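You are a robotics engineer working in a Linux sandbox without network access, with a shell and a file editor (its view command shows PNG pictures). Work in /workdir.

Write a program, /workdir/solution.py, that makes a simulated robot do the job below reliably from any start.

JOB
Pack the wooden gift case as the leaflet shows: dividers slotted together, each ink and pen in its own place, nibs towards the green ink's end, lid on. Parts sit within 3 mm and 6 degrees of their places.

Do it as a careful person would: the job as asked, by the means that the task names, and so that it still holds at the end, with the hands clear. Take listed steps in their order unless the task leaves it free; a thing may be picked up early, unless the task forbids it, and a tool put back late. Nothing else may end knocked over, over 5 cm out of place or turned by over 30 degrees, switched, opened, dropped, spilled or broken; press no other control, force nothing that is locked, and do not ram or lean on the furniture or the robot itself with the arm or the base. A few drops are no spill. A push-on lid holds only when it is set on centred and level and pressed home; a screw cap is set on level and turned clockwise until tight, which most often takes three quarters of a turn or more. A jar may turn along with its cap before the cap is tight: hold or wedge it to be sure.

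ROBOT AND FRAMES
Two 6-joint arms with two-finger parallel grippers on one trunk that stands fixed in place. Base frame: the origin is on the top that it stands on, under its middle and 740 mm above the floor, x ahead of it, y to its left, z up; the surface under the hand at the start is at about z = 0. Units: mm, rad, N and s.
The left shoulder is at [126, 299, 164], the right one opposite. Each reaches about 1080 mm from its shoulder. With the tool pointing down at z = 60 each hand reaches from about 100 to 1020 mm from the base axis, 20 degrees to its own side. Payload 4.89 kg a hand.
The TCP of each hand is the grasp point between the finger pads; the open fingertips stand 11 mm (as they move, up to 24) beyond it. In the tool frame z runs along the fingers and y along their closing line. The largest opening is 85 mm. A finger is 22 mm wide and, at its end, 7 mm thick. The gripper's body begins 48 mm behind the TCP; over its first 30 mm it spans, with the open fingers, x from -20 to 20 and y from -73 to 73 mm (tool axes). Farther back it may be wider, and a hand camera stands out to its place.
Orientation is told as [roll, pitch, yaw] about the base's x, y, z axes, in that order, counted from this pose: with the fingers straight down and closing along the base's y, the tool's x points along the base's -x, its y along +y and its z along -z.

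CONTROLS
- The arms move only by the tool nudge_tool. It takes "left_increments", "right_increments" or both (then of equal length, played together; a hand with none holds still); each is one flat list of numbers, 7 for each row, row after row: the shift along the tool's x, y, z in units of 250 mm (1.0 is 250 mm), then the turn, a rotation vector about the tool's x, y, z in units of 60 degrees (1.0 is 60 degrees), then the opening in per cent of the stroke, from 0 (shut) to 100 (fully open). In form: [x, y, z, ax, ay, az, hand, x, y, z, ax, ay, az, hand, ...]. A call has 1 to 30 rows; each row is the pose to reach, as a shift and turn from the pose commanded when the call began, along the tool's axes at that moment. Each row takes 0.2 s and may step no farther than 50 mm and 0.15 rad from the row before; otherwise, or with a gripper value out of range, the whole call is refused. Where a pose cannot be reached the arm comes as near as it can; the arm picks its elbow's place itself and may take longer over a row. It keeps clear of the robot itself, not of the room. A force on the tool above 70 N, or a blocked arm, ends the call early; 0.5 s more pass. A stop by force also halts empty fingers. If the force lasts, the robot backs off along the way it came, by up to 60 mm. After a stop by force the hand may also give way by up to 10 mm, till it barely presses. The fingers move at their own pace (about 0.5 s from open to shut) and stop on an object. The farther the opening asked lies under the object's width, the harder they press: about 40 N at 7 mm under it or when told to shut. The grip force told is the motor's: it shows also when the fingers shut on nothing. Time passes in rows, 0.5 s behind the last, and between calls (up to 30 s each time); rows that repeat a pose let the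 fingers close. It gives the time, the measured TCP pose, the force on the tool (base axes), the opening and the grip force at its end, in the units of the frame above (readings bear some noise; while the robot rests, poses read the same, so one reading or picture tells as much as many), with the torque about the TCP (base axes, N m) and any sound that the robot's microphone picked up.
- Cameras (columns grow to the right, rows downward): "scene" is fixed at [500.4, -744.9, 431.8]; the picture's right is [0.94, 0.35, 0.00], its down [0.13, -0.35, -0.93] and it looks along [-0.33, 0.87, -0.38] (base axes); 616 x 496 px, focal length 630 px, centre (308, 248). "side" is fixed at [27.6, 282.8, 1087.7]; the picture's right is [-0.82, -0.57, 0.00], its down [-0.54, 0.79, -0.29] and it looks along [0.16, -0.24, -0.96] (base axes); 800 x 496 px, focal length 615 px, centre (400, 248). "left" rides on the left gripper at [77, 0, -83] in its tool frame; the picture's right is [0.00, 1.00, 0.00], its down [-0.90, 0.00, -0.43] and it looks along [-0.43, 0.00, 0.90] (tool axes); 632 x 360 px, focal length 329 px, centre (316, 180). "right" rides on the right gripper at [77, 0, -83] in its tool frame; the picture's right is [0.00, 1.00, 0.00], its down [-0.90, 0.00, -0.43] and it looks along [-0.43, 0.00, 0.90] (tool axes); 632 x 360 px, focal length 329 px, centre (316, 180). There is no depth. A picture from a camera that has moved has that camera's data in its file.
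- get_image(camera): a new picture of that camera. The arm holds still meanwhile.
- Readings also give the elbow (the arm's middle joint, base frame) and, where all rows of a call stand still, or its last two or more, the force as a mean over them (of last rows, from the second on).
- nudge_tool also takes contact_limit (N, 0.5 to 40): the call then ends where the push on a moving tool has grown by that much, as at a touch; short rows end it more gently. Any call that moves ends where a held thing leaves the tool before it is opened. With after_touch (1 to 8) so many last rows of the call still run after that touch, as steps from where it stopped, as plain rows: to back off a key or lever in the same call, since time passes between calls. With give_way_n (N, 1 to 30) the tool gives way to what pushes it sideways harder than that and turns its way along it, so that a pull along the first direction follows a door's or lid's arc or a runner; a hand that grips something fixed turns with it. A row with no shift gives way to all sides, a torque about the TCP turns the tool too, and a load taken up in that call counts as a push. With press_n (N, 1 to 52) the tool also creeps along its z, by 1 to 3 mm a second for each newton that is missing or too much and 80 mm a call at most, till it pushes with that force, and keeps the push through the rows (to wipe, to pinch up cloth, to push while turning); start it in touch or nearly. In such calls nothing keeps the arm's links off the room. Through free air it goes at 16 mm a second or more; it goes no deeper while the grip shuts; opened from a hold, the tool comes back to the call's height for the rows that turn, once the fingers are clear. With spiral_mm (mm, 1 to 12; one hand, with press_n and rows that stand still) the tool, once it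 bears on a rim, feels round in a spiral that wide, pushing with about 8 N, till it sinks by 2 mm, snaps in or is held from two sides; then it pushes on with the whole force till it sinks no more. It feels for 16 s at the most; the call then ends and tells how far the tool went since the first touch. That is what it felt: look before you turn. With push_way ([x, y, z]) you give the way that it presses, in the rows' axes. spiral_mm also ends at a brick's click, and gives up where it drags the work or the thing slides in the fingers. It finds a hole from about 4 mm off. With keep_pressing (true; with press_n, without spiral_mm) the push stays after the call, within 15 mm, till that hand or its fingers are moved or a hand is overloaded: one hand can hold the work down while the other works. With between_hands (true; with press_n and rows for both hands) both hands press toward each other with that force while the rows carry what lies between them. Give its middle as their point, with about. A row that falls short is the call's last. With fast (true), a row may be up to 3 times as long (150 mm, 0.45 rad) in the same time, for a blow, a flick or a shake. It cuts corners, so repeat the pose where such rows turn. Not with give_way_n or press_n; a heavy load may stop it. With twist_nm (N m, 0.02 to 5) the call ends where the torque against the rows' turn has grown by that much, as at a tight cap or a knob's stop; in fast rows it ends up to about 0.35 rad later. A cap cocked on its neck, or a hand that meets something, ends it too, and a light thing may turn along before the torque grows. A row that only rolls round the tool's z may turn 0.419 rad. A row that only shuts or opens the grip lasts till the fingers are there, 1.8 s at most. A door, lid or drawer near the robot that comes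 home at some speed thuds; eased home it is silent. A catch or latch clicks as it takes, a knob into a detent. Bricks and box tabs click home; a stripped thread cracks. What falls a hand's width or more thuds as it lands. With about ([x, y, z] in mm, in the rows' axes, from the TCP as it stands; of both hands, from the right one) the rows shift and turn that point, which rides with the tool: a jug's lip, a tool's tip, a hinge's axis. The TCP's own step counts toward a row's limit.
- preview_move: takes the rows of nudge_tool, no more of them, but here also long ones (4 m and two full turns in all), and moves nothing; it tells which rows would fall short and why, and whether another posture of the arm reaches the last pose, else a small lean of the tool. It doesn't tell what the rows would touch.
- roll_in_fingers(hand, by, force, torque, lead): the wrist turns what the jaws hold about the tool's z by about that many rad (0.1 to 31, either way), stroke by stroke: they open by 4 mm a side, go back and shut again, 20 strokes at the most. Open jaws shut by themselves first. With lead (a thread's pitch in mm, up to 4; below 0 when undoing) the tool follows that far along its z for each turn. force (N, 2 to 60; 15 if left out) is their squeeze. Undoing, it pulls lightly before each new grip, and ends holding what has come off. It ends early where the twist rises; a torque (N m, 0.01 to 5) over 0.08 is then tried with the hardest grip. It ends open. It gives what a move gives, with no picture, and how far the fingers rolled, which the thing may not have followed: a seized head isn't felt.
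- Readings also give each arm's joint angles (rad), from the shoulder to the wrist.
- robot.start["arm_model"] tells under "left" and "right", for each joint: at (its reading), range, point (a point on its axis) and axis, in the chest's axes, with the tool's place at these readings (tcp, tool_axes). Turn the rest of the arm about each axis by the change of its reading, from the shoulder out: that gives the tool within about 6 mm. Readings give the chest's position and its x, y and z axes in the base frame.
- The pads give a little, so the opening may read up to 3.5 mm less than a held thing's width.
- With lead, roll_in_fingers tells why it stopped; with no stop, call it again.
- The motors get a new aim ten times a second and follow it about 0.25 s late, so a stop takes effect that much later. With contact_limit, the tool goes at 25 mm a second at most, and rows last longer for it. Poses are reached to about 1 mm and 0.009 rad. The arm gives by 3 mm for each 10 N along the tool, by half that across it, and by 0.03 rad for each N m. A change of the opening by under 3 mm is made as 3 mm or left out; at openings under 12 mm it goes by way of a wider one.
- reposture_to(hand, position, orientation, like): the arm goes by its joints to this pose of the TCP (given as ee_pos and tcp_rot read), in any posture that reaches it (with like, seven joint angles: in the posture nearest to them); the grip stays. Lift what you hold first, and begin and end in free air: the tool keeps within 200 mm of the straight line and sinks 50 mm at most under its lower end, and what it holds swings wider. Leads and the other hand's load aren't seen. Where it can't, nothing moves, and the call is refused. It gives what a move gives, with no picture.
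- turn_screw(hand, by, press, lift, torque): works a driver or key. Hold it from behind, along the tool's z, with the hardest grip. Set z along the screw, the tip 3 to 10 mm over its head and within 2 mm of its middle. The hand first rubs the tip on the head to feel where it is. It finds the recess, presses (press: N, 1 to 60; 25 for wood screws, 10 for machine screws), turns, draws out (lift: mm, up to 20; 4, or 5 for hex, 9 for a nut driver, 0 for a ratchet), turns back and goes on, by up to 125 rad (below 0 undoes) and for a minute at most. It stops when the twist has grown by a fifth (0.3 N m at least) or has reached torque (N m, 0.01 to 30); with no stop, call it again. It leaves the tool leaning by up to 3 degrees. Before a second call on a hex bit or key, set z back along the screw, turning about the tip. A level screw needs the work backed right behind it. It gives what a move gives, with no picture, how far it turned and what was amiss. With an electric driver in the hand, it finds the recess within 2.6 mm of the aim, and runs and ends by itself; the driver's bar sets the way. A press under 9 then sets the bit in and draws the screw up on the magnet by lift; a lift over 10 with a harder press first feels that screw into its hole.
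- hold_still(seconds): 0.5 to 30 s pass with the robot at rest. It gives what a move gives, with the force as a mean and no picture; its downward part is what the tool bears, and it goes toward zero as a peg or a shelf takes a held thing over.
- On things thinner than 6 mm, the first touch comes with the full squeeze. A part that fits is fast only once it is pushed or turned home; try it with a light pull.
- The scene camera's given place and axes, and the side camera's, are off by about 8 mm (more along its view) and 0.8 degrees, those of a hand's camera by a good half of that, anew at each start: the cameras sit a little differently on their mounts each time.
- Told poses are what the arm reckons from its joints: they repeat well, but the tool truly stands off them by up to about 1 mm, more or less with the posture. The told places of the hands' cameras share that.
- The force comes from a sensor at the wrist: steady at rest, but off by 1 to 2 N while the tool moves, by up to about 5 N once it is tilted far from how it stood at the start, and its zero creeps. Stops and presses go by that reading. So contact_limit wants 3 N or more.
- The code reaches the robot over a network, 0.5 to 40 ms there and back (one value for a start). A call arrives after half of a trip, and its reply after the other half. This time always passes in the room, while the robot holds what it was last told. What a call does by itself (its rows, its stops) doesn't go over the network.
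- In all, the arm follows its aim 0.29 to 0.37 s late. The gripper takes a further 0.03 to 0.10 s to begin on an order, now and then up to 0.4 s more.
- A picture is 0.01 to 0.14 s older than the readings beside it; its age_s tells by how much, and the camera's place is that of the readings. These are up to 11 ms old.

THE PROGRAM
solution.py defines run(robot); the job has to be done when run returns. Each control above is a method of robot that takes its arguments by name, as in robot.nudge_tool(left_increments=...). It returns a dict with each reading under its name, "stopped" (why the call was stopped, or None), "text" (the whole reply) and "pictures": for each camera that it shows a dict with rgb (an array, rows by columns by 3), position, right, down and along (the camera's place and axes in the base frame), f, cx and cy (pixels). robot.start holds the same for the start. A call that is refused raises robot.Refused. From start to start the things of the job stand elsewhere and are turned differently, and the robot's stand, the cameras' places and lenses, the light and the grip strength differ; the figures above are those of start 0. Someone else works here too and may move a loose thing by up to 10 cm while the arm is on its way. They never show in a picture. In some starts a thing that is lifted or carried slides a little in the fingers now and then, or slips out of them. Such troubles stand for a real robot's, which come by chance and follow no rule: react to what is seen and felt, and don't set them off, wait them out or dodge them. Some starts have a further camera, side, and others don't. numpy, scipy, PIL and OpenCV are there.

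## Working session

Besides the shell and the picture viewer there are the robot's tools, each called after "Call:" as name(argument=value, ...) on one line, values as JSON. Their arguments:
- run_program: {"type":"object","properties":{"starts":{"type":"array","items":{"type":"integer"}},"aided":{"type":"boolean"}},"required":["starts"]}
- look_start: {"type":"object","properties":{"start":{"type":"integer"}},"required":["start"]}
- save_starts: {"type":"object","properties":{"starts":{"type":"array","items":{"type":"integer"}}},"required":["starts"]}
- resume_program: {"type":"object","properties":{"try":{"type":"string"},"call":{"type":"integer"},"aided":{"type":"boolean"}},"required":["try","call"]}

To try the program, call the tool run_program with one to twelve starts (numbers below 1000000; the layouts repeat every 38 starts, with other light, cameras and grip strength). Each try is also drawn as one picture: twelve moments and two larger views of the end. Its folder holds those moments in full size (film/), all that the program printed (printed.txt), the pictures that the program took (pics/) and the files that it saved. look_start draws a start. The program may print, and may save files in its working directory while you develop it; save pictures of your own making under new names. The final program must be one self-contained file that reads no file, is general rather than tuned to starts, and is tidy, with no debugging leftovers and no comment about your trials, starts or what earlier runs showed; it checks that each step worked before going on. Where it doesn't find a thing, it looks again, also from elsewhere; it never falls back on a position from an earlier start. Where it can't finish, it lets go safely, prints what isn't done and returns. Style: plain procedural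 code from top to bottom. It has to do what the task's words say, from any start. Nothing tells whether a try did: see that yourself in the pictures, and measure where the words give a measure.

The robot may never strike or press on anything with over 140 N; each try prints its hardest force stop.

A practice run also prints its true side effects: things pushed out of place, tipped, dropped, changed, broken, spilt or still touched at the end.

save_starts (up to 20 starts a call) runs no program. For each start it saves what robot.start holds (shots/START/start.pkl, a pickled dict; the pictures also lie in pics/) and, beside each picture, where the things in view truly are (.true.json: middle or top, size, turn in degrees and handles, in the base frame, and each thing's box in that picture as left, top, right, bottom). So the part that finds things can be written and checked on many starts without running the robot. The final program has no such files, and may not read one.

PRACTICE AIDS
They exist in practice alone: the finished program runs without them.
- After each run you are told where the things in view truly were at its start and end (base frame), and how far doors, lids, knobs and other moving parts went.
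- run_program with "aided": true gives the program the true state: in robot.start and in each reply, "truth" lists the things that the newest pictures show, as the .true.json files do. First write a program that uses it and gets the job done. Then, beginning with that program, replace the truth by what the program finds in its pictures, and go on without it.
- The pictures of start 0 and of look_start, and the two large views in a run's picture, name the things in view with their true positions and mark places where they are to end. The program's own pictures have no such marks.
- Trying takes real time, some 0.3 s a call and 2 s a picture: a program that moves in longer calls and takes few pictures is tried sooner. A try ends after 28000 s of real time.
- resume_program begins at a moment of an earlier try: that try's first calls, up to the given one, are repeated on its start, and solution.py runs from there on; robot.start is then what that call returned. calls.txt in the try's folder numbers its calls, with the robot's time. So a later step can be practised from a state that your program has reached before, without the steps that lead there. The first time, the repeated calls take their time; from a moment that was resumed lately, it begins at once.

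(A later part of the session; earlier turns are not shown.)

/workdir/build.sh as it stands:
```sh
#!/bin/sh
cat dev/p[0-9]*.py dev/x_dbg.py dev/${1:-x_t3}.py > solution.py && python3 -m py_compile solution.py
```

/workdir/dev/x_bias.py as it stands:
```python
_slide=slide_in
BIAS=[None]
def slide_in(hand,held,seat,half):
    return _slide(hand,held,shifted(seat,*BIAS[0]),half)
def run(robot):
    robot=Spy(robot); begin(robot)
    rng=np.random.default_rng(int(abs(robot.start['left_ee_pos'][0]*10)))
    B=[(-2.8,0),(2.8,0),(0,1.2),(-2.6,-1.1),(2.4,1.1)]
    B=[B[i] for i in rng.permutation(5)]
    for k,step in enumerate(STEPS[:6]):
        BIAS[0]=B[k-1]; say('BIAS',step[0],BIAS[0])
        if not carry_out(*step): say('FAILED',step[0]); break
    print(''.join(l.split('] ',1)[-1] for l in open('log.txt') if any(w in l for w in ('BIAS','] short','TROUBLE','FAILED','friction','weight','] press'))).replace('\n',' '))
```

```bash
cd /workdir && cat dev/p7_task.py
```

```text
# ---------------------------------------------------------------- handling

SHELF = 34.5            # the top of the dividers in the case
CASE_FLOOR, KNOB_TOP = 5.5, 52.0
PEN_HEIGHT, PEN_OPENING, PEN_ROWS = 30.2, 12.4, (12.5, -12.5)
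MARK_ON_REST, MARK_IN_CASE = 0.06, 0.032        # the least match that counts as a pen
SPINS = np.radians(np.arange(0, 360, 20))
BOTTLE_BALLS = balls(vec(0, 0, -35), vec(0, 0, -20), 19, 2)
LID_BALLS = np.vstack([balls(vec(-80, -68, -35) * [side, side, 1], vec(80 * way, -68 * way, -35), 18, 7)
                       for side in (-1, 1) for way in (-1, 1)])
LEANS = (0, 0.15, -0.15, 0.3, -0.3, 0.45, -0.45, 0.6, -0.6)


def shifted(frame, along=0.0, across=0.0, up=0.0):
    return frame[0] + frame[1] @ vec(along, across, up), frame[1]


def hover(hand, pose, opening):
    rise(hand)
    now.opening[hand] = opening
    travel(hand, *raised(pose, HOVER))


def pick_up(plan, frame, width, shape, slack=2.0):
    """Grips the item that has this frame and lifts it. Gives its frame as the hand sees it."""
    hand, pose = plan.hand, tool_for(plan.held, frame)
    go(hand, *raised(pose, 20))
    if feel_way(hand, [pose], 4, 6) > slack:
        raise Trouble("the fingers met something on their way down")
    if abs(set_jaws(hand, 0) - width) > 3.5:
        set_jaws(hand, width + 16)
        raise Trouble("the fingers did not get hold of it")
    held = held_as(hand, frame)[0] * [1, 0, 1], plan.held[1]
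    now.load[hand], now.taken_from = moved_balls(shape, held), now.aim[hand]
    glide(hand, line(pose, raised(pose, 12), 4) + line(raised(pose, 12), raised(pose, HOVER), 22))
    return held


def let_go(hand, opening):
    now.load[hand] = None
    set_jaws(hand, opening)
    pose = now.aim[hand]
    glide(hand, line(pose, raised(pose, 24), 8) + line(raised(pose, 24), raised(pose, HOVER)))


def press_on(frames, grips):
    """Presses a thing down with the shut fingertips. Tells whether it then sits at the height of its frame."""
    plan = plan_move(grips, frames, frames)
    pose = tool_for(plan.held, frames[plan.source])
    hover(plan.hand, pose, 0)
    go(plan.hand, *raised(pose, 26))
    short = feel_way(plan.hand, [raised(pose, -12)], 1.2, 20) - 12
    say("press", short, read(plan.hand, "force"))
    let_go(plan.hand, 0)
    return -4 < short <= 2.3


def check_case(hand, hide):
    """Measures the case anew from where the hand is, or from higher up if too little of it shows from there."""
    fit = refit_box([hide(take_picture(hand))], CASE, now.case)
    say("case", to_local(now.case, np.append(fit.place[:2], 0))[:2], 1000 * (fit.place[2] - now.case[2]), fit.share, fit.cover)
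    if fit.share > 0.7 and fit.cover > 0.2:
        now.case = fit.place
    else:
        now.case, _ = look_for(hand, CASE, now.case, hide)


def bring_over(hand, held, seat, low, high, height=HOVER):
    """Carries the load, a block from low to high, over its seat and measures the case from there."""
    travel(hand, *raised(tool_for(held, seat()), height))
    check_case(hand, lambda picture: without(picture, low, high, frame_of(hand, held)))
    pose = raised(tool_for(held, seat()), height)
    if np.linalg.norm(pose[0] - now.aim[hand][0]) > 6:
        travel(hand, *pose)
    return tool_for(held, seat())


def level_on_liner(hand, held, seat, across):
    """Sets a divider down on one side of the liner. That levels it and tells how deep it hangs in the fingers."""
    middle = (seat[0] - np.append(now.case[:2], 0)) @ seat[1][:, 1]
    height, idle = LINER_TOP + DIVIDER_HEIGHT - SHELF, idle_balls(hand)
    poses = [tool_for(held, shifted(seat, 0, side * across - middle, height)) for side in (-1, 1)]
    pose = max(poses, key=lambda pose: min(clearance(hand, *pose, idle), 10) - np.linalg.norm(pose[0] - seat[0]) / 50)
    travel(hand, *raised(pose, 30))
    for _ in range(3):      # a divider that has turned in the fingers touches early, with one end
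        short = feel_way(hand, [raised(pose, -6)], 2.5, 8) - 6
        if short < 1:
            break
    held = held_as(hand, raised(frame_of(hand, held), -short))[0], held[1]
    go(hand, *raised(now.aim[hand], 20), step=7)
    say("touch", short)
    if short < -4:
        raise Trouble("the divider did not touch the liner")
    return held


def slide_in(hand, held, seat, half):
    """Lowers a divider into its grooves, dips its near end and draws that to the wall, so that the far end clears.

    Tells how far above its seat the near end has stopped.
    """
    corner = vec(-half, 0, -DIVIDER_HEIGHT)

    def pose(inward, height, tilt):
        axes = seat[1] @ turned([0, -tilt, 0])
        return tool_for(held, (seat[0] + seat[1] @ (corner + [inward, 0, height]) - axes @ corner, axes))

    go(hand, *pose(1.2, 34, 0))
    if feel_way(hand, [pose(1.2, 26.5, 0), pose(1.4, 20, 0.036)], 1.3, 10) < 2:
        feel_way(hand, [pose(-2.4, 20, 0.036)], 0.8, 4)
        wall = (tool_pose(hand)[0] - pose(0, 20, 0.036)[0]) @ seat[1][:, 0] - 0.3
        say("wall", wall)
        if feel_way(hand, [pose(wall, 15, 0.036), pose(wall, 10, 0), pose(wall, 2, 0)], 1.3, 8) < 2:
            say("friction", read(hand, "force")[2])
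            feel_way(hand, [pose(wall, -2.5, 0)], 1.3, 12)
    return shifted(frame_of(hand, held), -half)[0][2] - seat[0][2]


def lifts_case(hand, held, low, high):
    """Lifts a divider that has stuck and looks whether the case has come along, as it does if that is wedged askew."""
    go(hand, *raised(now.aim[hand], 40), step=6)
    picture = without(take_picture(hand), low, high, frame_of(hand, held))
    standing = refit_box([picture], CASE, now.case).share
    picture.position = picture.position - 40 * UP
    say("hangs", standing, refit_box([picture], CASE, now.case).share)
    return standing < min(0.5, refit_box([picture], CASE, now.case).share)


def press_wedged_divider(hand, stuck, seat, half):
    """Sets the case down again, lets go of the divider and presses its ends home."""
    feel_way(hand, [raised(stuck, -4)], 2, 6)
    let_go(hand, 16)
    grips = [(10 * abs(lean), grip(0, 0, 0, lean, yaw)) for lean in LEANS[:5] for yaw in (0, np.pi)]
    for _ in range(3):
        if all([press_on([shifted(seat, end * (half - 22))], grips) for end in (1, -1)]):
            return
    raise Trouble("it is wedged in its grooves")


def racked_divider(kind, slot):
    """The frame of the divider that stands in this slot of the rack."""
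    hand = best_viewer(frame_at(now.rack, 0, slot)[0], 285)
    now.opening[hand] = 85
    now.rack, picture = look_for(hand, RACK, now.rack, spot=slot, slant=0.08, nearest=285)
    shift = divider_shift(picture, kind, frame_at(now.rack, 0, slot, RACKED_TOP))
    say("end", shift)
    if shift is None:
        raise Trouble("it does not stand in its slot of the rack")
    return frame_at(now.rack, shift, slot, RACKED_TOP)


def take_standing_divider(kind, frame, grips, seats):
    """Takes a divider by its top. Gives the plan for seating it, and its frame in the hand."""
    sources = [frame, (frame[0], frame[1] @ about_z(np.pi))]
    plan = plan_move(grips, sources, seats)
    say(kind, plan.hand, plan.heading, plan.cost, tool_angles(plan.held[1].T)[1])
    hover(plan.hand, tool_for(plan.held, sources[plan.source]), 26)
    return plan, pick_up(plan, sources[plan.source], 4, divider_balls(kind))


def set_divider(kind, number, x, y, yaw, again):
    half, slot = DIVIDERS[kind].half, now.slots[kind][number]
    now.racked.discard(slot)
    grips = [(10 * abs(lean), grip(72 - half, -9, -19, lean)) for lean in LEANS]
    seats = [frame_at(now.case, x, y, SHELF, yaw + turn) for turn in (0, np.pi)]
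    taken = take_fallen_divider(kind, slot, grips, seats) if again else None
    plan, held = taken or take_standing_divider(kind, racked_divider(kind, slot), grips, seats)
    hand = plan.hand

    def seat():
        return frame_at(now.case, x, y, SHELF, yaw + np.pi * plan.goal)

    block = vec(-half - 5, -4, -DIVIDER_HEIGHT), vec(half + 5, 4, 2)
    bring_over(hand, held, seat, *block)
    offsets = [(along, across) for across in (0, -0.8, 0.8) for along in (0, -2, 2)]
    while offsets:
        offset = offsets.pop(0)
        held = level_on_liner(hand, held, seat(), DIVIDERS[kind].liner)
        bring_over(hand, held, seat, *block, height=48)
        short = slide_in(hand, held, shifted(seat(), *offset), half)
        say("short", short, offset)
        if short < 2:
            return let_go(hand, 16)
        stuck = now.aim[hand]
        if lifts_case(hand, held, *block):
            return press_wedged_divider(hand, stuck, seat(), half)
        go(hand, *raised(stuck, 60))
        kept = 0 if short > 25 else 1       # a stop at the grooves' mouth calls for a shift across, a lower one along
        offsets.sort(key=lambda other: other[kept] != offset[kept])
    raise Trouble("it does not go down into its grooves")


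def divider_balls(kind):
    return balls(vec(10 - DIVIDERS[kind].half, 0, -15), vec(DIVIDERS[kind].half - 10, 0, -15), 12, 9)


def pen_views(hand, frame):
    """Two pictures of a pen that has about this frame, with its length across them."""
    across = np.arctan2(frame[1][1, 1], frame[1][0, 1])
    yaws = across + vec(0, np.pi, 0.4, -0.4, np.pi + 0.4, np.pi - 0.4)
    pictures = []
    for distance, slant in ((185, 0.05), (205, 0.3)):
        facing = tool_angles(now.aim[hand][1])[0]
        pictures.append(look_at(hand, frame[0], distance, slant,
                                sorted(yaws, key=lambda yaw: np.cos(yaw - facing) < 0)))
    if not any(pictures):
        raise Trouble("the pen cannot be looked at")
    return [picture for picture in pictures if picture is not None]


def pen_seat(y):
    return frame_at(now.case, -0.5, y, PEN_HEIGHT)


def straighten_pen(hand, held, found, seat):
    """Pinches a pen in the case with the very fingertips, which clear the dividers, and slides it to its place."""
    feel_way(hand, [tool_for(held, found)], 1.5, 4)
    set_jaws(hand, 0)
    position, axes = tool_for(held, seat)
    go(hand, vec(position[0], position[1], now.aim[hand][0][2]), axes, step=1.5)
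    let_go(hand, PEN_OPENING)


def check_pens(places):
    """Measures the pens in the case and moves those that have rolled or slid to the middle of their notches."""
    for _ in range(4):
        hand = best_viewer(pen_seat(0)[0], 170)
        now.opening[hand] = 85
        pictures = pen_views(hand, pen_seat(0))
        fit = refit_box(pictures, CASE, now.case)
        if fit.share < 0.65:
            now.case, _ = look_for(hand, CASE, now.case)
            continue
        now.case = fit.place
        found = {y: find_pen(pictures, np.append(pen_seat(y)[0][:2], now.case[2]), PEN_HEIGHT, vec(10, 5),
                             np.radians(np.arange(-4, 4.1, 0.5))) for y in places}
        say("pens", [(round(float(mark), 3), to_local(now.case, np.append(place[:2], 0))[:2].round(1).tolist()) for mark, place in found.values()], [to_local(now.case, np.array(k["centre"])).round(1).tolist() for k in now.robot.last if "gift pen" in k["name"]])
        if min(mark for mark, _ in found.values()) < MARK_IN_CASE:
            raise Trouble("a pen is not seen in its notches")
        off = [y for y, (_, place) in found.items() if np.hypot(*(place - pen_seat(y)[0])[:2]) > 1.5]
        if not off:
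            return
        for y in off:
            frame = np.append(found[y][1][:2], PEN_HEIGHT), pen_seat(y)[1]
            along = -22 - to_local(now.case, frame[0])[0] / 2
            grips = [(10 * abs(lean), grip(along, 0, -2, lean, yaw)) for lean in LEANS[:3] for yaw in (0, np.pi)]
            plan = plan_move(grips, [frame], [pen_seat(y)])
            hover(plan.hand, tool_for(plan.held, frame), PEN_OPENING)
            go(plan.hand, *raised(tool_for(plan.held, frame), 14))
            straighten_pen(plan.hand, plan.held, frame, pen_seat(y))
    raise Trouble("a pen does not stay in the middle of its notches")


def carry_pen(source, y):
    grips = [(10 * abs(lean) + cost, grip(along, 0, -13, lean, yaw)) for lean in LEANS[:3] for yaw in (0, np.pi)
             for cost, along in ((0, -17), (3, 15.5)) if abs(to_local(now.rest, shifted(source, along)[0])[0]) < 29]
    inward = y - 1.8 * np.sign(y)       # there the fingers can open beside the long divider
    plan = plan_move(grips, [source], [pen_seat(y)])
    hand = plan.hand
    hover(hand, tool_for(plan.held, source), 24)
    held = pick_up(plan, source, 7, balls(vec(-75, 0, 0), vec(75, 0, 0), 6, 12))
    pose = bring_over(hand, held, lambda: pen_seat(inward), vec(-84, -8, -15), vec(84, 8, 7))
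    go(hand, *raised(pose, 22))
    short = feel_way(hand, [raised(pose, -2.5)], 1.2, 3.5) - 2.5
    say("short", short, read(hand, "gripper_width"))
    if short > 15:
        raise Trouble("it does not go down into its notches")
    now.load[hand] = None
    set_jaws(hand, PEN_OPENING)
    held = held[0] - 11 * held[1][:, 2], held[1]
    go(hand, *raised(tool_for(held, pen_seat(inward)), 1.5), step=4)
    straighten_pen(hand, held, pen_seat(inward), pen_seat(y))


def set_pen(number, again):
    """The pens are of clear glass and look alike, so they are told by their order on the rest."""
    hand = best_viewer(np.append(now.rest[:2], 23), 170, ["left"])
    if again:
        measure_rest(hand)
    middle = frame_at(now.rest, 0, (22, -22)[number], 23)
    now.opening[hand] = 85
    pictures = pen_views(hand, middle)
    turns = np.radians(np.arange(-12, 12.1, 0.5))
    marks = [find_pen(pictures, vec(*middle[0][:2], now.rest[2] + way), 23, vec(45, 16), turns) for way in (0, np.pi)]
    mark, place = max(marks, key=lambda found: found[0])
    say("pen", marks[0][0], marks[1][0], place)
    if mark > MARK_ON_REST:
        carry_pen(frame_at(place, z=23), PEN_ROWS[number])
    check_pens(PEN_ROWS[:number + 1])


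def stands_in_case(picture, x, y):
    seat = to_base(now.case, vec(x, y, CASE_FLOOR + CAP_TOP))
    cap = fit_cap(picture, seat, 5)
    say("cap", None if cap is None else to_local(now.case, cap.middle) - [x, y, 0])
    return cap is not None and np.linalg.norm(cap.middle - seat) < 3


def find_ink(ink):
    """Looks for a bottle round where it was last seen or held, and then all over the table."""
    for spot in [place * [1, 1, 0] for place in (now.lost_at, now.inks.get(ink)) if place is not None]:
        picture = look_at(best_viewer(spot, 300), spot, 300)
        if picture is not None and (ink in note_inks([picture]) or stand_up_ink(ink, [picture])):
            return
    for shift in ((0, 0), (70, 60)):
        for hand in HANDS[::-1]:
            pictures = look_round(hand, shift)
            if ink in note_inks(pictures) or stand_up_ink(ink, pictures):
                return
    raise Trouble("it was not found")


def set_ink(ink, x, y, again):
    if again:
        now.case, picture = look_for(best_viewer(frame_at(now.case)[0], 240), CASE, now.case)
        if stands_in_case(picture, x, y):
            return
    if again or ink not in now.inks:
        find_ink(ink)
    others = np.array([NOTHING[0, :3]] + [place for name, place in now.inks.items() if name != ink])
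    sources = [(now.inks[ink], about_z(spin)) for spin in SPINS]
    spaces = [cdist([shifted(frame, 0, side)[0] for side in (-29, 29)], others).min() for frame in sources]
    sources = [frame for frame, space in zip(sources, spaces) if space >= min(24, max(spaces))]
    grips = [(10 * abs(lean), grip(0, -6, -14, lean)) for lean in LEANS]
    plan = plan_move(grips, sources, [frame_at(now.case, x, y, CASE_FLOOR + CAP_TOP, spin) for spin in SPINS])
    hand, source = plan.hand, sources[plan.source]
    say(ink, hand, plan.heading, plan.cost, tool_angles(plan.held[1].T)[1])
    hover(hand, tool_for(plan.held, source), 44)
    for height in (HOVER, 22):
        go(hand, *raised(tool_for(plan.held, source), height))
        if ink not in note_inks([take_picture(hand)]) or np.linalg.norm(now.inks[ink] - source[0]) > 12:
            raise Trouble("it is not where it was seen before")
        source = now.inks[ink], source[1]
    held = pick_up(plan, source, 21.5, BOTTLE_BALLS)
    pose = bring_over(hand, held, lambda: frame_at(now.case, x, y, CASE_FLOOR + CAP_TOP, SPINS[plan.goal]),
                      vec(-22, -22, -64), vec(22, 22, 0))
    go(hand, *raised(pose, 44))
    short = feel_way(hand, [raised(pose, -2.5)], 2.0, 6) - 2.5
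    say("short", short)
    if short > 15:
        raise Trouble("it does not go down into its place")
    let_go(hand, 34)
    if not stands_in_case(take_picture(hand), x, y):
        raise Trouble("it is not seen in its place")
    del now.inks[ink]


def knob_frames(place, height):
    return [frame_at(place, z=height + KNOB_TOP, yaw=turn) for turn in (0, np.pi)]


def knob_grips(middle, lowest):
    return [(10 * abs(lean) + abs(wrap(yaw, np.pi / 2)), grip(0, middle, lowest, lean, yaw))
            for lean in LEANS[:5] for yaw in np.radians([0, 45, 90, 135])]


def work_in(hand):
    """Presses lightly on the lid while it circles and twists a little, so that it drops over the liner."""
    position, axes = now.aim[hand]
    poses = [(position + min(3, 0.5 * (k + 1), 0.7 * (21 - k)) * vec(np.cos(0.9 * k), np.sin(0.9 * k), 0),
              about_z(0.03 * np.sin(0.6 * k)) @ axes) for k in range(22)]
    play(hand, poses, press_n=8)
    now.aim[hand] = tool_pose(hand)


def carry_lid():
    plan = plan_move(knob_grips(-7, -16), knob_frames(now.lid, 0), knob_frames(now.case, CASE.top))
    hand = plan.hand

    def source():
        return knob_frames(now.lid, 0)[plan.source]

    def seat():
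        return knob_frames(now.case, CASE.top)[plan.goal]

    now.opening[hand] = 44
    now.case, _ = look_for(hand, CASE, now.case, yaw=tool_angles(tool_for(plan.held, seat())[1])[0])
    now.lid, picture = look_for(hand, LID, now.lid, yaw=tool_angles(tool_for(plan.held, source())[1])[0])
    now.knob = Record(hand=hand, colour=colour_at(picture, source()[0] + 6 * CIRCLE))
    say("lid", hand, plan.heading, plan.cost, tool_angles(plan.held[1].T))
    hover(hand, tool_for(plan.held, source()), 44)
    fit = refit_box([take_picture(hand)], LID, now.lid)
    say("lid", fit.place - now.lid, fit.share, fit.cover)
    if fit.share < 0.6 or np.hypot(*(fit.place - now.lid)[:2]) > 2:
        raise Trouble("it is not where it was seen before")
    pose = tool_for(pick_up(plan, source(), 22, LID_BALLS), seat())
    travel(hand, *raised(pose, HOVER - 25))
    go(hand, *raised(pose, 24))
    short = feel_way(hand, [raised(pose, -4)], 1.2, 12) - 4
    say("short", short)
    if not -2.5 < short < 15:
        raise Trouble("it does not come down on the case")
    if short > 1:
        work_in(hand)
    now.lost_at = seat()[0]     # should it prove to sit badly, it is fetched from there
    let_go(hand, 40)


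def set_lid(again):
    """Carries the lid to the case and presses it home with the shut fingertips, which also tells how high it sits."""
    if again and now.lost_at is not None:
        fetch_lid()
    check_pens(PEN_ROWS)
    carry_lid()
    if not press_on(knob_frames(now.case, CASE.top), knob_grips(0, 0)):
        raise Trouble("it does not sit level on the case")
```

```bash
cd /workdir && cat dev/p0_head.py dev/p9_run.py dev/x_dbg.py
```

```text
"""Packs the ink gift case: dividers, pens, inks and lid, in the leaflet's order."""
import re
from itertools import product
from types import SimpleNamespace as Record

import cv2
import numpy as np
from scipy.ndimage import median_filter
from scipy.spatial.distance import cdist
from scipy.spatial.transform import Rotation

UP = np.array([0.0, 0.0, 1.0])
CIRCLE = np.array([[np.cos(a), np.sin(a), 0] for a in np.arange(24) * np.pi / 12])
HANDS = ("left", "right")
now = Record()      # the robot, its last readings and what has been found so far


class Trouble(Exception):
    """A step did not work out."""


class Slipped(Trouble):
    """What the hand held has fallen."""


def vec(*values):
    return np.array(values, float)


def wrap(angle, period=2 * np.pi):
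    return (angle + period / 2) % period - period / 2


def turned(rotvec):
    return Rotation.from_rotvec(rotvec).as_matrix()


def turn_between(first, second):
    return Rotation.from_matrix(first.T @ second).as_rotvec()


def about_z(angle):
    c, s = np.cos(angle), np.sin(angle)
    return np.array([[c, -s, 0], [s, c, 0], [0, 0, 1]])


def unit(v):
    return v / np.linalg.norm(v, axis=-1, keepdims=True)



# ---------------------------------------------------------------- the job

TRIES = 8
STEPS = [("finding the things", survey)]
STEPS += [(f"long divider {k + 1}", set_divider, "long", k, 0, y, 0) for k, y in enumerate((32, -32))]
STEPS += [(f"notched divider {k + 1}", set_divider, "notched", k, x, 0, np.pi / 2) for k, x in enumerate((0, 44, -44))]
STEPS += [("blue pen", set_pen, 0), ("red pen", set_pen, 1)]
STEPS += [(f"{ink} ink", set_ink, ink, (-66, -22, 22, 66)[k % 4], 54 if k < 4 else -54)
          for k, ink in enumerate(INK_HUES)]
STEPS += [("lid", set_lid)]


def set_down(hand, height):
    """Lowers the load until it bears, at the most to this height of the tool, and lets go of it."""
    position, axes = now.aim[hand]
    feel_way(hand, [(vec(position[0], position[1], height), axes)], 2, 10)
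    let_go(hand, read(hand, "gripper_width") + 14)


def put_back(hand):
    rise(hand, 140)
    travel(hand, *raised(now.taken_from, HOVER))
    go(hand, *raised(now.taken_from, 30))
    set_down(hand, now.taken_from[0][2] - 6)


def free_hands(last_resort):
    """Puts what a hand still holds back where it came from; as a last resort, down where it is."""
    for hand in HANDS:
        if now.load[hand] is not None:
            succeeds("putting it back", put_back, hand)
        if now.load[hand] is not None and last_resort:
            succeeds("setting it down", set_down, hand, TIP_REACH + 5)
    return all(load is None for load in now.load.values())


def succeeds(name, action, *values):
    """Tries an action. Whatever stops it, a failed check or a refused call, is printed and ends that action only."""
    try:
        action(*values)
        return True
    except Exception as trouble:
        print(f"{name}: {trouble}")
        say("TROUBLE", name, trouble)
        return False


def carry_out(name, step, *values):
    now.lost_at = None
    for attempt in range(TRIES):
        now.robot.tag = step.__name__; say("STEP", name) if attempt else None
        if free_hands(attempt > 1) and succeeds(name, step, *values, attempt > 0):
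            return True
    return False


def run(robot):
    begin(robot)
    left_to_do = list(STEPS)
    while left_to_do and carry_out(*left_to_do[0]):
        left_to_do.pop(0)
    free_hands(True)
    for hand in HANDS:
        succeeds(f"parking the {hand} arm", park, hand)
    print("Not done: " + ", ".join(step[0] for step in left_to_do) if left_to_do else "The case is packed and closed.")

import pickle, time, json
def log(*a):
    with open('log.txt','a') as f: print(*a,file=f)
class Spy:
    def __init__(s, robot):
        s.r=robot; s.start=robot.start; s.Refused=robot.Refused; s.n=0; s.meta=[]; s.truth={}; s.tag=''; s.loud=False; s.hold=None; s.count_previews=True; s.pv=0
        s.note(robot.start)
    def note(s,r):
        t=r.get('truth')
        if t:
            s.last=t['things'] if isinstance(t,dict) else t
    def watch(s,r,h):
        if not r.get('truth'): return
        if r[h+'_gripper_force']<10: s.hold=None; return
        P=np.array(r[h+'_ee_pos']); R=Rotation.from_euler("xyz",r[h+'_tcp_rot']).as_matrix()@FINGERS_DOWN
        c=[k for k in s.last if 'case' not in k['name'] and 'centre' in k and (s.hold is None or k['name']==s.hold[0])]
        if not c: return
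        k=min(c,key=lambda k:np.linalg.norm(np.array(k['centre'])-P)); o=(np.array(k['centre'])-P)@R
        if s.hold is None:
            if np.linalg.norm(o)<45: s.hold=(k['name'],o)
        elif np.linalg.norm(o-s.hold[1])>2.0:
            log(f"  SLID #{s.n} {k['name']} {np.round(o-s.hold[1],1)} tilt {k['tilt']} z {P[2]:.0f} w {r[h+'_gripper_width']}"); s.hold=(k['name'],o)
    def __getattr__(s,name):
        def call(**k):
            s.n+=name!='preview_move' or s.count_previews
            r=getattr(s.r,name)(**k); s.note(r)
            if name=='nudge_tool': s.watch(r,'left' if 'left_increments' in k else 'right')
            if name=='nudge_tool' and 'out of reach' in r['text']: log('REACH',s.n,r['text'][r['text'].index('out of reach'):][:200].replace('\n',' '))
            if name=='preview_move' and (s.pv<1 or 'row ' in r['text'] and 'short' in r['text']): s.pv+=1; log('PREVIEW',s.n,r['text'][:400].replace('\n',' '))
            if name=='get_image':
                import copy
                state={a:copy.deepcopy(b) for a,b in vars(now).items() if a not in('robot','reading','pictures')}
                s.meta.append(dict(n=s.n,hand=k['camera'],tag=s.tag,reading={a:b for a,b in now.reading.items() if a not in('pictures','truth')},
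                                   state=state,truth=getattr(s,'last',None),shot={a:b for a,b in r['pictures'][k['camera']].items() if a!='rgb'}))
                pickle.dump(s.meta,open('meta.pk','wb'))
            elif name=='nudge_tool' and (s.loud or r['stopped'] and 'as was asked' not in r['stopped'] or r.get('sound')):
                h='left' if 'left_increments' in k else 'right'
                log(f"  #{s.n} {h[0]} p{np.round(r[h+'_ee_pos'],1)} F{np.round(r[h+'_force'],1)} M{np.round(r[h+'_moment'],2)} w{r[h+'_gripper_width']} g{r[h+'_gripper_force']} {(r['stopped'] or '')[:90]} {r.get('sound') or ''}")
            return r
        return call
def say(*a):
    log(f'[{now.robot.n} {now.reading["clock"]:.0f}s]',*[np.round(x,2) if isinstance(x,(np.ndarray,float)) else x for x in a])
def snap(hand,tag):
    old=now.robot.tag; now.robot.tag=tag; p=take_picture(hand); now.robot.tag=old; return p
def restore(robot,d,n):
    robot=Spy(robot); m=[m for m in pickle.load(open(f'/workdir/runs/{d}/meta.pk','rb')) if m['n']<=n][-1]
    vars(now).update(m['state']); now.robot=robot; now.reading=m['reading'] if m['n']==n else robot.start; robot.n=n
    if m['n']!=n: now.aim={h:tool_pose(h) for h in HANDS}
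    return robot,m
```

```bash
cd /workdir && sed -i "s/'weight'/'hangs'/" dev/x_bias.py && ./build.sh x_bias && echo ok
```

```text
ok
```

Call:
run_program(starts=[85,128,96,103], aided=true)

```text
start 85: the program ran to its end; ended at 446 s after 315 calls; force stops 0; side effects: none; picture: runs/055_start85/film.png
truly, at the start (base frame, mm): wooden gift case middle [422.0, 52.0, 18.0], turned -173.0 degrees; long divider middle [365.0, 300.0, 19.0], turned -90.0 degrees; long divider middle [405.0, 300.0, 19.0], turned -90.0 degrees; notched divider middle [245.0, 300.0, 19.0], turned -90.0 degrees; notched divider middle [285.0, 300.0, 19.0], turned -90.0 degrees; notched divider middle [325.0, 300.0, 19.0], turned -90.0 degrees; small red ink bottle middle [279.0, -258.0, 26.0], turned -90.0 degrees; small orange ink bottle middle [416.0, -185.0, 26.0], turned 61.0 degrees; small yellow ink bottle middle [159.0, 52.0, 26.0], turned -165.0 degrees; small green ink bottle middle [227.0, 59.0, 26.0], turned 44.0 degrees; small teal ink bottle middle [394.0, -104.0, 26.0], turned 172.0 degrees; small blue ink bottle middle [194.0, -326.0, 26.0], turned 103.0 degrees; small purple ink bottle middle [172.0, -157.0, 26.0], turned -59.0 degrees; small pink ink bottle middle [469.0, -82.0, 26.0], turned 92.0 degrees; blue gift pen middle [468.0, 340.0, 23.0], turned -90.0 degrees; red gift pen middle [511.0, 357.0, 23.0], turned -136.0 degrees
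truly, at the end (base frame, mm): wooden gift case middle [417.0, 45.0, 18.0], turned -174.0 degrees; long divider middle [421.0, 13.0, 20.0], turned -174.0 degrees; long divider middle [414.0, 77.0, 20.0], turned -174.0 degrees; notched divider middle [245.0, 300.0, 19.0], turned -90.0 degrees; notched divider middle [285.0, 300.0, 19.0], turned -90.0 degrees; notched divider middle [363.0, 255.0, 27.0], turned -115.0 degrees; small red ink bottle middle [279.0, -258.0, 26.0], turned -90.0 degrees; small orange ink bottle middle [416.0, -185.0, 26.0], turned 61.0 degrees; small yellow ink bottle middle [159.0, 52.0, 26.0], turned -165.0 degrees; small green ink bottle middle [227.0, 59.0, 26.0], turned 44.0 degrees; small teal ink bottle middle [394.0, -104.0, 26.0], turned 172.0 degrees; small blue ink bottle middle [194.0, -326.0, 26.0], turned 103.0 degrees; small purple ink bottle middle [172.0, -157.0, 26.0], turned -59.0 degrees; small pink ink bottle middle [469.0, -82.0, 26.0], turned 92.0 degrees; blue gift pen middle [468.0, 340.0, 23.0], turned -90.0 degrees; red gift pen middle [511.0, 357.0, 23.0], turned -136.0 degrees
notched divider 1: it slipped out of the fingers
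notched divider 1: it does not stand in its slot of the rack
notched divider 1: it does not stand in its slot of the rack
notched divider 1: it does not stand in its slot of the rack
notched divider 1: it does not stand in its slot of the rack
notched divider 1: it does not stand in its slot of the rack
notched divider 1: it does not stand in its slot of the rack
notched divider 1: it does not stand in its slot of the rack
BIAS finding the things (2.4, 1.1) BIAS long divider 1 (-2.6, -1.1) short 26.05 (0, 0) hangs 0.86 0.17 short 27.73 (0, -0.8) hangs 0.88 0.2 short 26.83 (0, 0.8) hangs 0.88 0.21 short 12.44 (-2, 0) hangs 0.9 0.27 friction 0.2 short -1.0 (2, 0) BIAS long divider 2 (2.8, 0) short 7.6 (0, 0) hangs 0.94 0.18 friction 0.3 short -0.16 (-2, 0) BIAS notched divider 1 (-2.8, 0) TROUBLE notched divider 1 it slipped out of the fingers TROUBLE notched divider 1 it does not stand in its slot of the rack TROUBLE notched divider 1 it does not stand in its slot of the rack TROUBLE notched divider 1 it does not stand in its slot of the rack TROUBLE notched divider 1 it does not stand in its slot of the rack TROUBLE notched divider 1 it does not stand in its slot of the rack TROUBLE notched divider 1 it does not stand in its slot of the rack TROUBLE notched divider 1 it does not stand in its slot of the rack FAILED notched divider 1

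start 128: the program ran to its end; ended at 679 s after 467 calls; force stops 0; side effects: none; picture: runs/055_start128/film.png
truly, at the start (base frame, mm): wooden gift case middle [351.0, 171.0, 18.0], turned -69.0 degrees; long divider middle [365.0, 400.0, 19.0], turned -90.0 degrees; long divider middle [405.0, 400.0, 19.0], turned -90.0 degrees; notched divider middle [245.0, 400.0, 19.0], turned -90.0 degrees; notched divider middle [285.0, 400.0, 19.0], turned -90.0 degrees; notched divider middle [325.0, 400.0, 19.0], turned -90.0 degrees; small red ink bottle middle [305.0, -122.0, 26.0], turned -47.0 degrees; small orange ink bottle middle [385.0, -33.0, 26.0], turned 4.0 degrees; small yellow ink bottle middle [179.0, -9.0, 26.0], turned -77.0 degrees; small green ink bottle middle [256.0, -42.0, 26.0], turned -93.0 degrees; small teal ink bottle middle [298.0, -264.0, 26.0], turned 128.0 degrees; small blue ink bottle middle [80.0, -145.0, 26.0], turned 119.0 degrees; small purple ink bottle middle [281.0, -338.0, 26.0], turned 61.0 degrees; small pink ink bottle middle [194.0, 218.0, 26.0], turned -37.0 degrees; blue gift pen middle [468.0, 440.0, 23.0], turned -90.0 degrees; red gift pen middle [512.0, 440.0, 23.0], turned -90.0 degrees
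truly, at the end (base frame, mm): wooden gift case middle [335.0, 169.0, 18.0], turned -69.0 degrees; long divider middle [364.0, 180.0, 20.0], turned 111.0 degrees; long divider middle [305.0, 157.0, 20.0], turned 111.0 degrees; notched divider middle [350.0, 128.0, 20.0], turned -159.0 degrees; notched divider middle [319.0, 210.0, 20.0], turned 21.0 degrees; notched divider middle [335.0, 169.0, 20.0], turned -159.0 degrees; small red ink bottle middle [305.0, -122.0, 26.0], turned -47.0 degrees; small orange ink bottle middle [385.0, -33.0, 26.0], turned 4.0 degrees; small yellow ink bottle middle [179.0, -9.0, 26.0], turned -77.0 degrees; small green ink bottle middle [256.0, -42.0, 26.0], turned -93.0 degrees; small teal ink bottle middle [298.0, -264.0, 26.0], turned 128.0 degrees; small blue ink bottle middle [80.0, -145.0, 26.0], turned 119.0 degrees; small purple ink bottle middle [281.0, -338.0, 26.0], turned 61.0 degrees; small pink ink bottle middle [194.0, 218.0, 26.0], turned -37.0 degrees; blue gift pen middle [468.0, 440.0, 23.0], turned -90.0 degrees; red gift pen middle [512.0, 440.0, 23.0], turned -90.0 degrees
long divider 1: it does not go down into its grooves
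BIAS finding the things (-2.6, -1.1) BIAS long divider 1 (-2.8, 0) short 12.66 (0, 0) hangs 0.85 0.18 short 13.85 (-2, 0) hangs 0.81 0.19 short 18.69 (2, 0) hangs 0.86 0.17 short 13.75 (0, -0.8) hangs 0.88 0.2 short 14.49 (-2, -0.8) hangs 0.89 0.21 short 18.62 (2, -0.8) hangs 0.85 0.18 short 14.34 (0, 0.8) hangs 0.85 0.19 short 13.74 (-2, 0.8) hangs 0.87 0.29 short 26.68 (2, 0.8) hangs 0.88 0.17 TROUBLE long divider 1 it does not go down into its grooves short 12.76 (0, 0) hangs 0.85 0.2 short 12.25 (-2, 0) hangs 0.83 0.19 friction 4.5 short -2.46 (2, 0) BIAS long divider 2 (2.8, 0) friction 0.9 short -0.46 (0, 0) BIAS notched divider 1 (2.4, 1.1) short 14.09 (0, 0) hangs 0.88 0.28 friction 0.2 short -0.31 (-2, 0) BIAS notched divider 2 (0, 1.2) short 27.3 (0, 0) hangs 0.8 0.14 short 14.6 (0, -0.8) hangs 0.74 0.12 friction 0.6 short -0.8 (-2, -0.8) BIAS notched divider 3 (-2.6, -1.1) friction -0.5 short -0.5 (0, 0)

start 96: the program ran to its end; ended at 429 s after 297 calls; force stops 0; side effects: none; picture: runs/055_start96/film.png
truly, at the start (base frame, mm): wooden gift case middle [164.0, 150.0, 18.0], turned 113.0 degrees; long divider middle [365.0, 400.0, 19.0], turned -90.0 degrees; long divider middle [405.0, 400.0, 19.0], turned -90.0 degrees; notched divider middle [245.0, 400.0, 19.0], turned -90.0 degrees; notched divider middle [285.0, 400.0, 19.0], turned -90.0 degrees; notched divider middle [325.0, 400.0, 19.0], turned -90.0 degrees; small red ink bottle middle [332.0, 33.0, 26.0], turned 51.0 degrees; small orange ink bottle middle [257.0, -145.0, 26.0], turned -17.0 degrees; small yellow ink bottle middle [259.0, -308.0, 26.0], turned -65.0 degrees; small green ink bottle middle [112.0, -23.0, 26.0], turned -167.0 degrees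; small teal ink bottle middle [181.0, -225.0, 26.0], turned 46.0 degrees; small blue ink bottle middle [308.0, -246.0, 26.0], turned -98.0 degrees; small purple ink bottle middle [384.0, 198.0, 26.0], turned -125.0 degrees; small pink ink bottle middle [107.0, -120.0, 26.0], turned 179.0 degrees; blue gift pen middle [468.0, 440.0, 23.0], turned -90.0 degrees; red gift pen middle [512.0, 440.0, 23.0], turned -90.0 degrees
truly, at the end (base frame, mm): wooden gift case middle [168.0, 151.0, 18.0], turned 113.0 degrees; long divider middle [198.0, 163.0, 20.0], turned 113.0 degrees; long divider middle [139.0, 138.0, 20.0], turned 113.0 degrees; notched divider middle [185.0, 110.0, 20.0], turned 23.0 degrees; notched divider middle [151.0, 191.0, 20.0], turned -157.0 degrees; notched divider middle [168.0, 151.0, 20.0], turned -157.0 degrees; small red ink bottle middle [332.0, 33.0, 26.0], turned 51.0 degrees; small orange ink bottle middle [257.0, -145.0, 26.0], turned -17.0 degrees; small yellow ink bottle middle [259.0, -308.0, 26.0], turned -65.0 degrees; small green ink bottle middle [112.0, -23.0, 26.0], turned -167.0 degrees; small teal ink bottle middle [181.0, -225.0, 26.0], turned 46.0 degrees; small blue ink bottle middle [308.0, -246.0, 26.0], turned -98.0 degrees; small purple ink bottle middle [384.0, 198.0, 26.0], turned -125.0 degrees; small pink ink bottle middle [107.0, -120.0, 26.0], turned 179.0 degrees; blue gift pen middle [468.0, 440.0, 23.0], turned -90.0 degrees; red gift pen middle [512.0, 440.0, 23.0], turned -90.0 degrees
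BIAS finding the things (-2.6, -1.1) BIAS long divider 1 (0, 1.2) friction -0.4 short -0.51 (0, 0) BIAS long divider 2 (2.8, 0) short 7.86 (0, 0) hangs 0.87 0.21 friction 0.6 short -0.09 (-2, 0) BIAS notched divider 1 (-2.8, 0) short 26.33 (0, 0) hangs 0.92 0.19 short 28.28 (0, -0.8) hangs 0.94 0.19 friction 0.7 short -0.79 (0, 0.8) BIAS notched divider 2 (2.4, 1.1) short 27.1 (0, 0) hangs 0.71 0.13 friction 0.5 short -0.43 (0, -0.8) BIAS notched divider 3 (-2.6, -1.1) friction 2.5 short -0.99 (0, 0)

start 103: the program ran to its end; ended at 425 s after 305 calls; force stops 0; side effects: none; picture: runs/055_start103/film.png
truly, at the start (base frame, mm): wooden gift case middle [322.0, -84.0, 18.0], turned -170.0 degrees; long divider middle [365.0, 200.0, 19.0], turned -90.0 degrees; long divider middle [405.0, 200.0, 19.0], turned -90.0 degrees; notched divider middle [245.0, 200.0, 19.0], turned -90.0 degrees; notched divider middle [285.0, 200.0, 19.0], turned -90.0 degrees; notched divider middle [325.0, 200.0, 19.0], turned -90.0 degrees; small red ink bottle middle [216.0, -413.0, 26.0], turned 97.0 degrees; small orange ink bottle middle [427.0, -219.0, 26.0], turned -81.0 degrees; small yellow ink bottle middle [470.0, -47.0, 26.0], turned -114.0 degrees; small green ink bottle middle [425.0, -297.0, 26.0], turned -158.0 degrees; small teal ink bottle middle [307.0, -257.0, 26.0], turned 84.0 degrees; small blue ink bottle middle [180.0, -531.0, 26.0], turned 163.0 degrees; small purple ink bottle middle [158.0, -106.0, 26.0], turned 51.0 degrees; small pink ink bottle middle [313.0, -322.0, 26.0], turned 37.0 degrees; blue gift pen middle [468.0, 240.0, 23.0], turned -90.0 degrees; red gift pen middle [512.0, 240.0, 23.0], turned -90.0 degrees
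truly, at the end (base frame, mm): wooden gift case middle [319.0, -76.0, 18.0], turned -169.0 degrees; long divider middle [325.0, -107.0, 20.0], turned 11.0 degrees; long divider middle [313.0, -45.0, 20.0], turned 11.0 degrees; notched divider middle [276.0, -84.0, 20.0], turned 101.0 degrees; notched divider middle [363.0, -68.0, 20.0], turned -79.0 degrees; notched divider middle [320.0, -76.0, 20.0], turned -79.0 degrees; small red ink bottle middle [216.0, -413.0, 26.0], turned 97.0 degrees; small orange ink bottle middle [427.0, -219.0, 26.0], turned -81.0 degrees; small yellow ink bottle middle [470.0, -47.0, 26.0], turned -114.0 degrees; small green ink bottle middle [425.0, -297.0, 26.0], turned -158.0 degrees; small teal ink bottle middle [307.0, -257.0, 26.0], turned 84.0 degrees; small blue ink bottle middle [180.0, -531.0, 26.0], turned 163.0 degrees; small purple ink bottle middle [158.0, -106.0, 26.0], turned 51.0 degrees; small pink ink bottle middle [313.0, -322.0, 26.0], turned 37.0 degrees; blue gift pen middle [468.0, 240.0, 23.0], turned -90.0 degrees; red gift pen middle [512.0, 240.0, 23.0], turned -90.0 degrees
notched divider 3: it slipped out of the fingers
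BIAS finding the things (2.8, 0) BIAS long divider 1 (-2.6, -1.1) short 25.88 (0, 0) hangs 0.92 0.22 short 27.15 (0, -0.8) hangs 0.91 0.22 friction 1.1 short -1.5 (0, 0.8) BIAS long divider 2 (-2.8, 0) friction 0.5 short -1.2 (0, 0) BIAS notched divider 1 (2.4, 1.1) short 14.63 (0, 0) hangs 0.93 0.2 friction 0.5 short -0.66 (-2, 0) BIAS notched divider 2 (0, 1.2) friction 0.9 short -0.34 (0, 0) BIAS notched divider 3 (2.8, 0) TROUBLE notched divider 3 it slipped out of the fingers friction 3.8 short -0.34 (0, 0)
```

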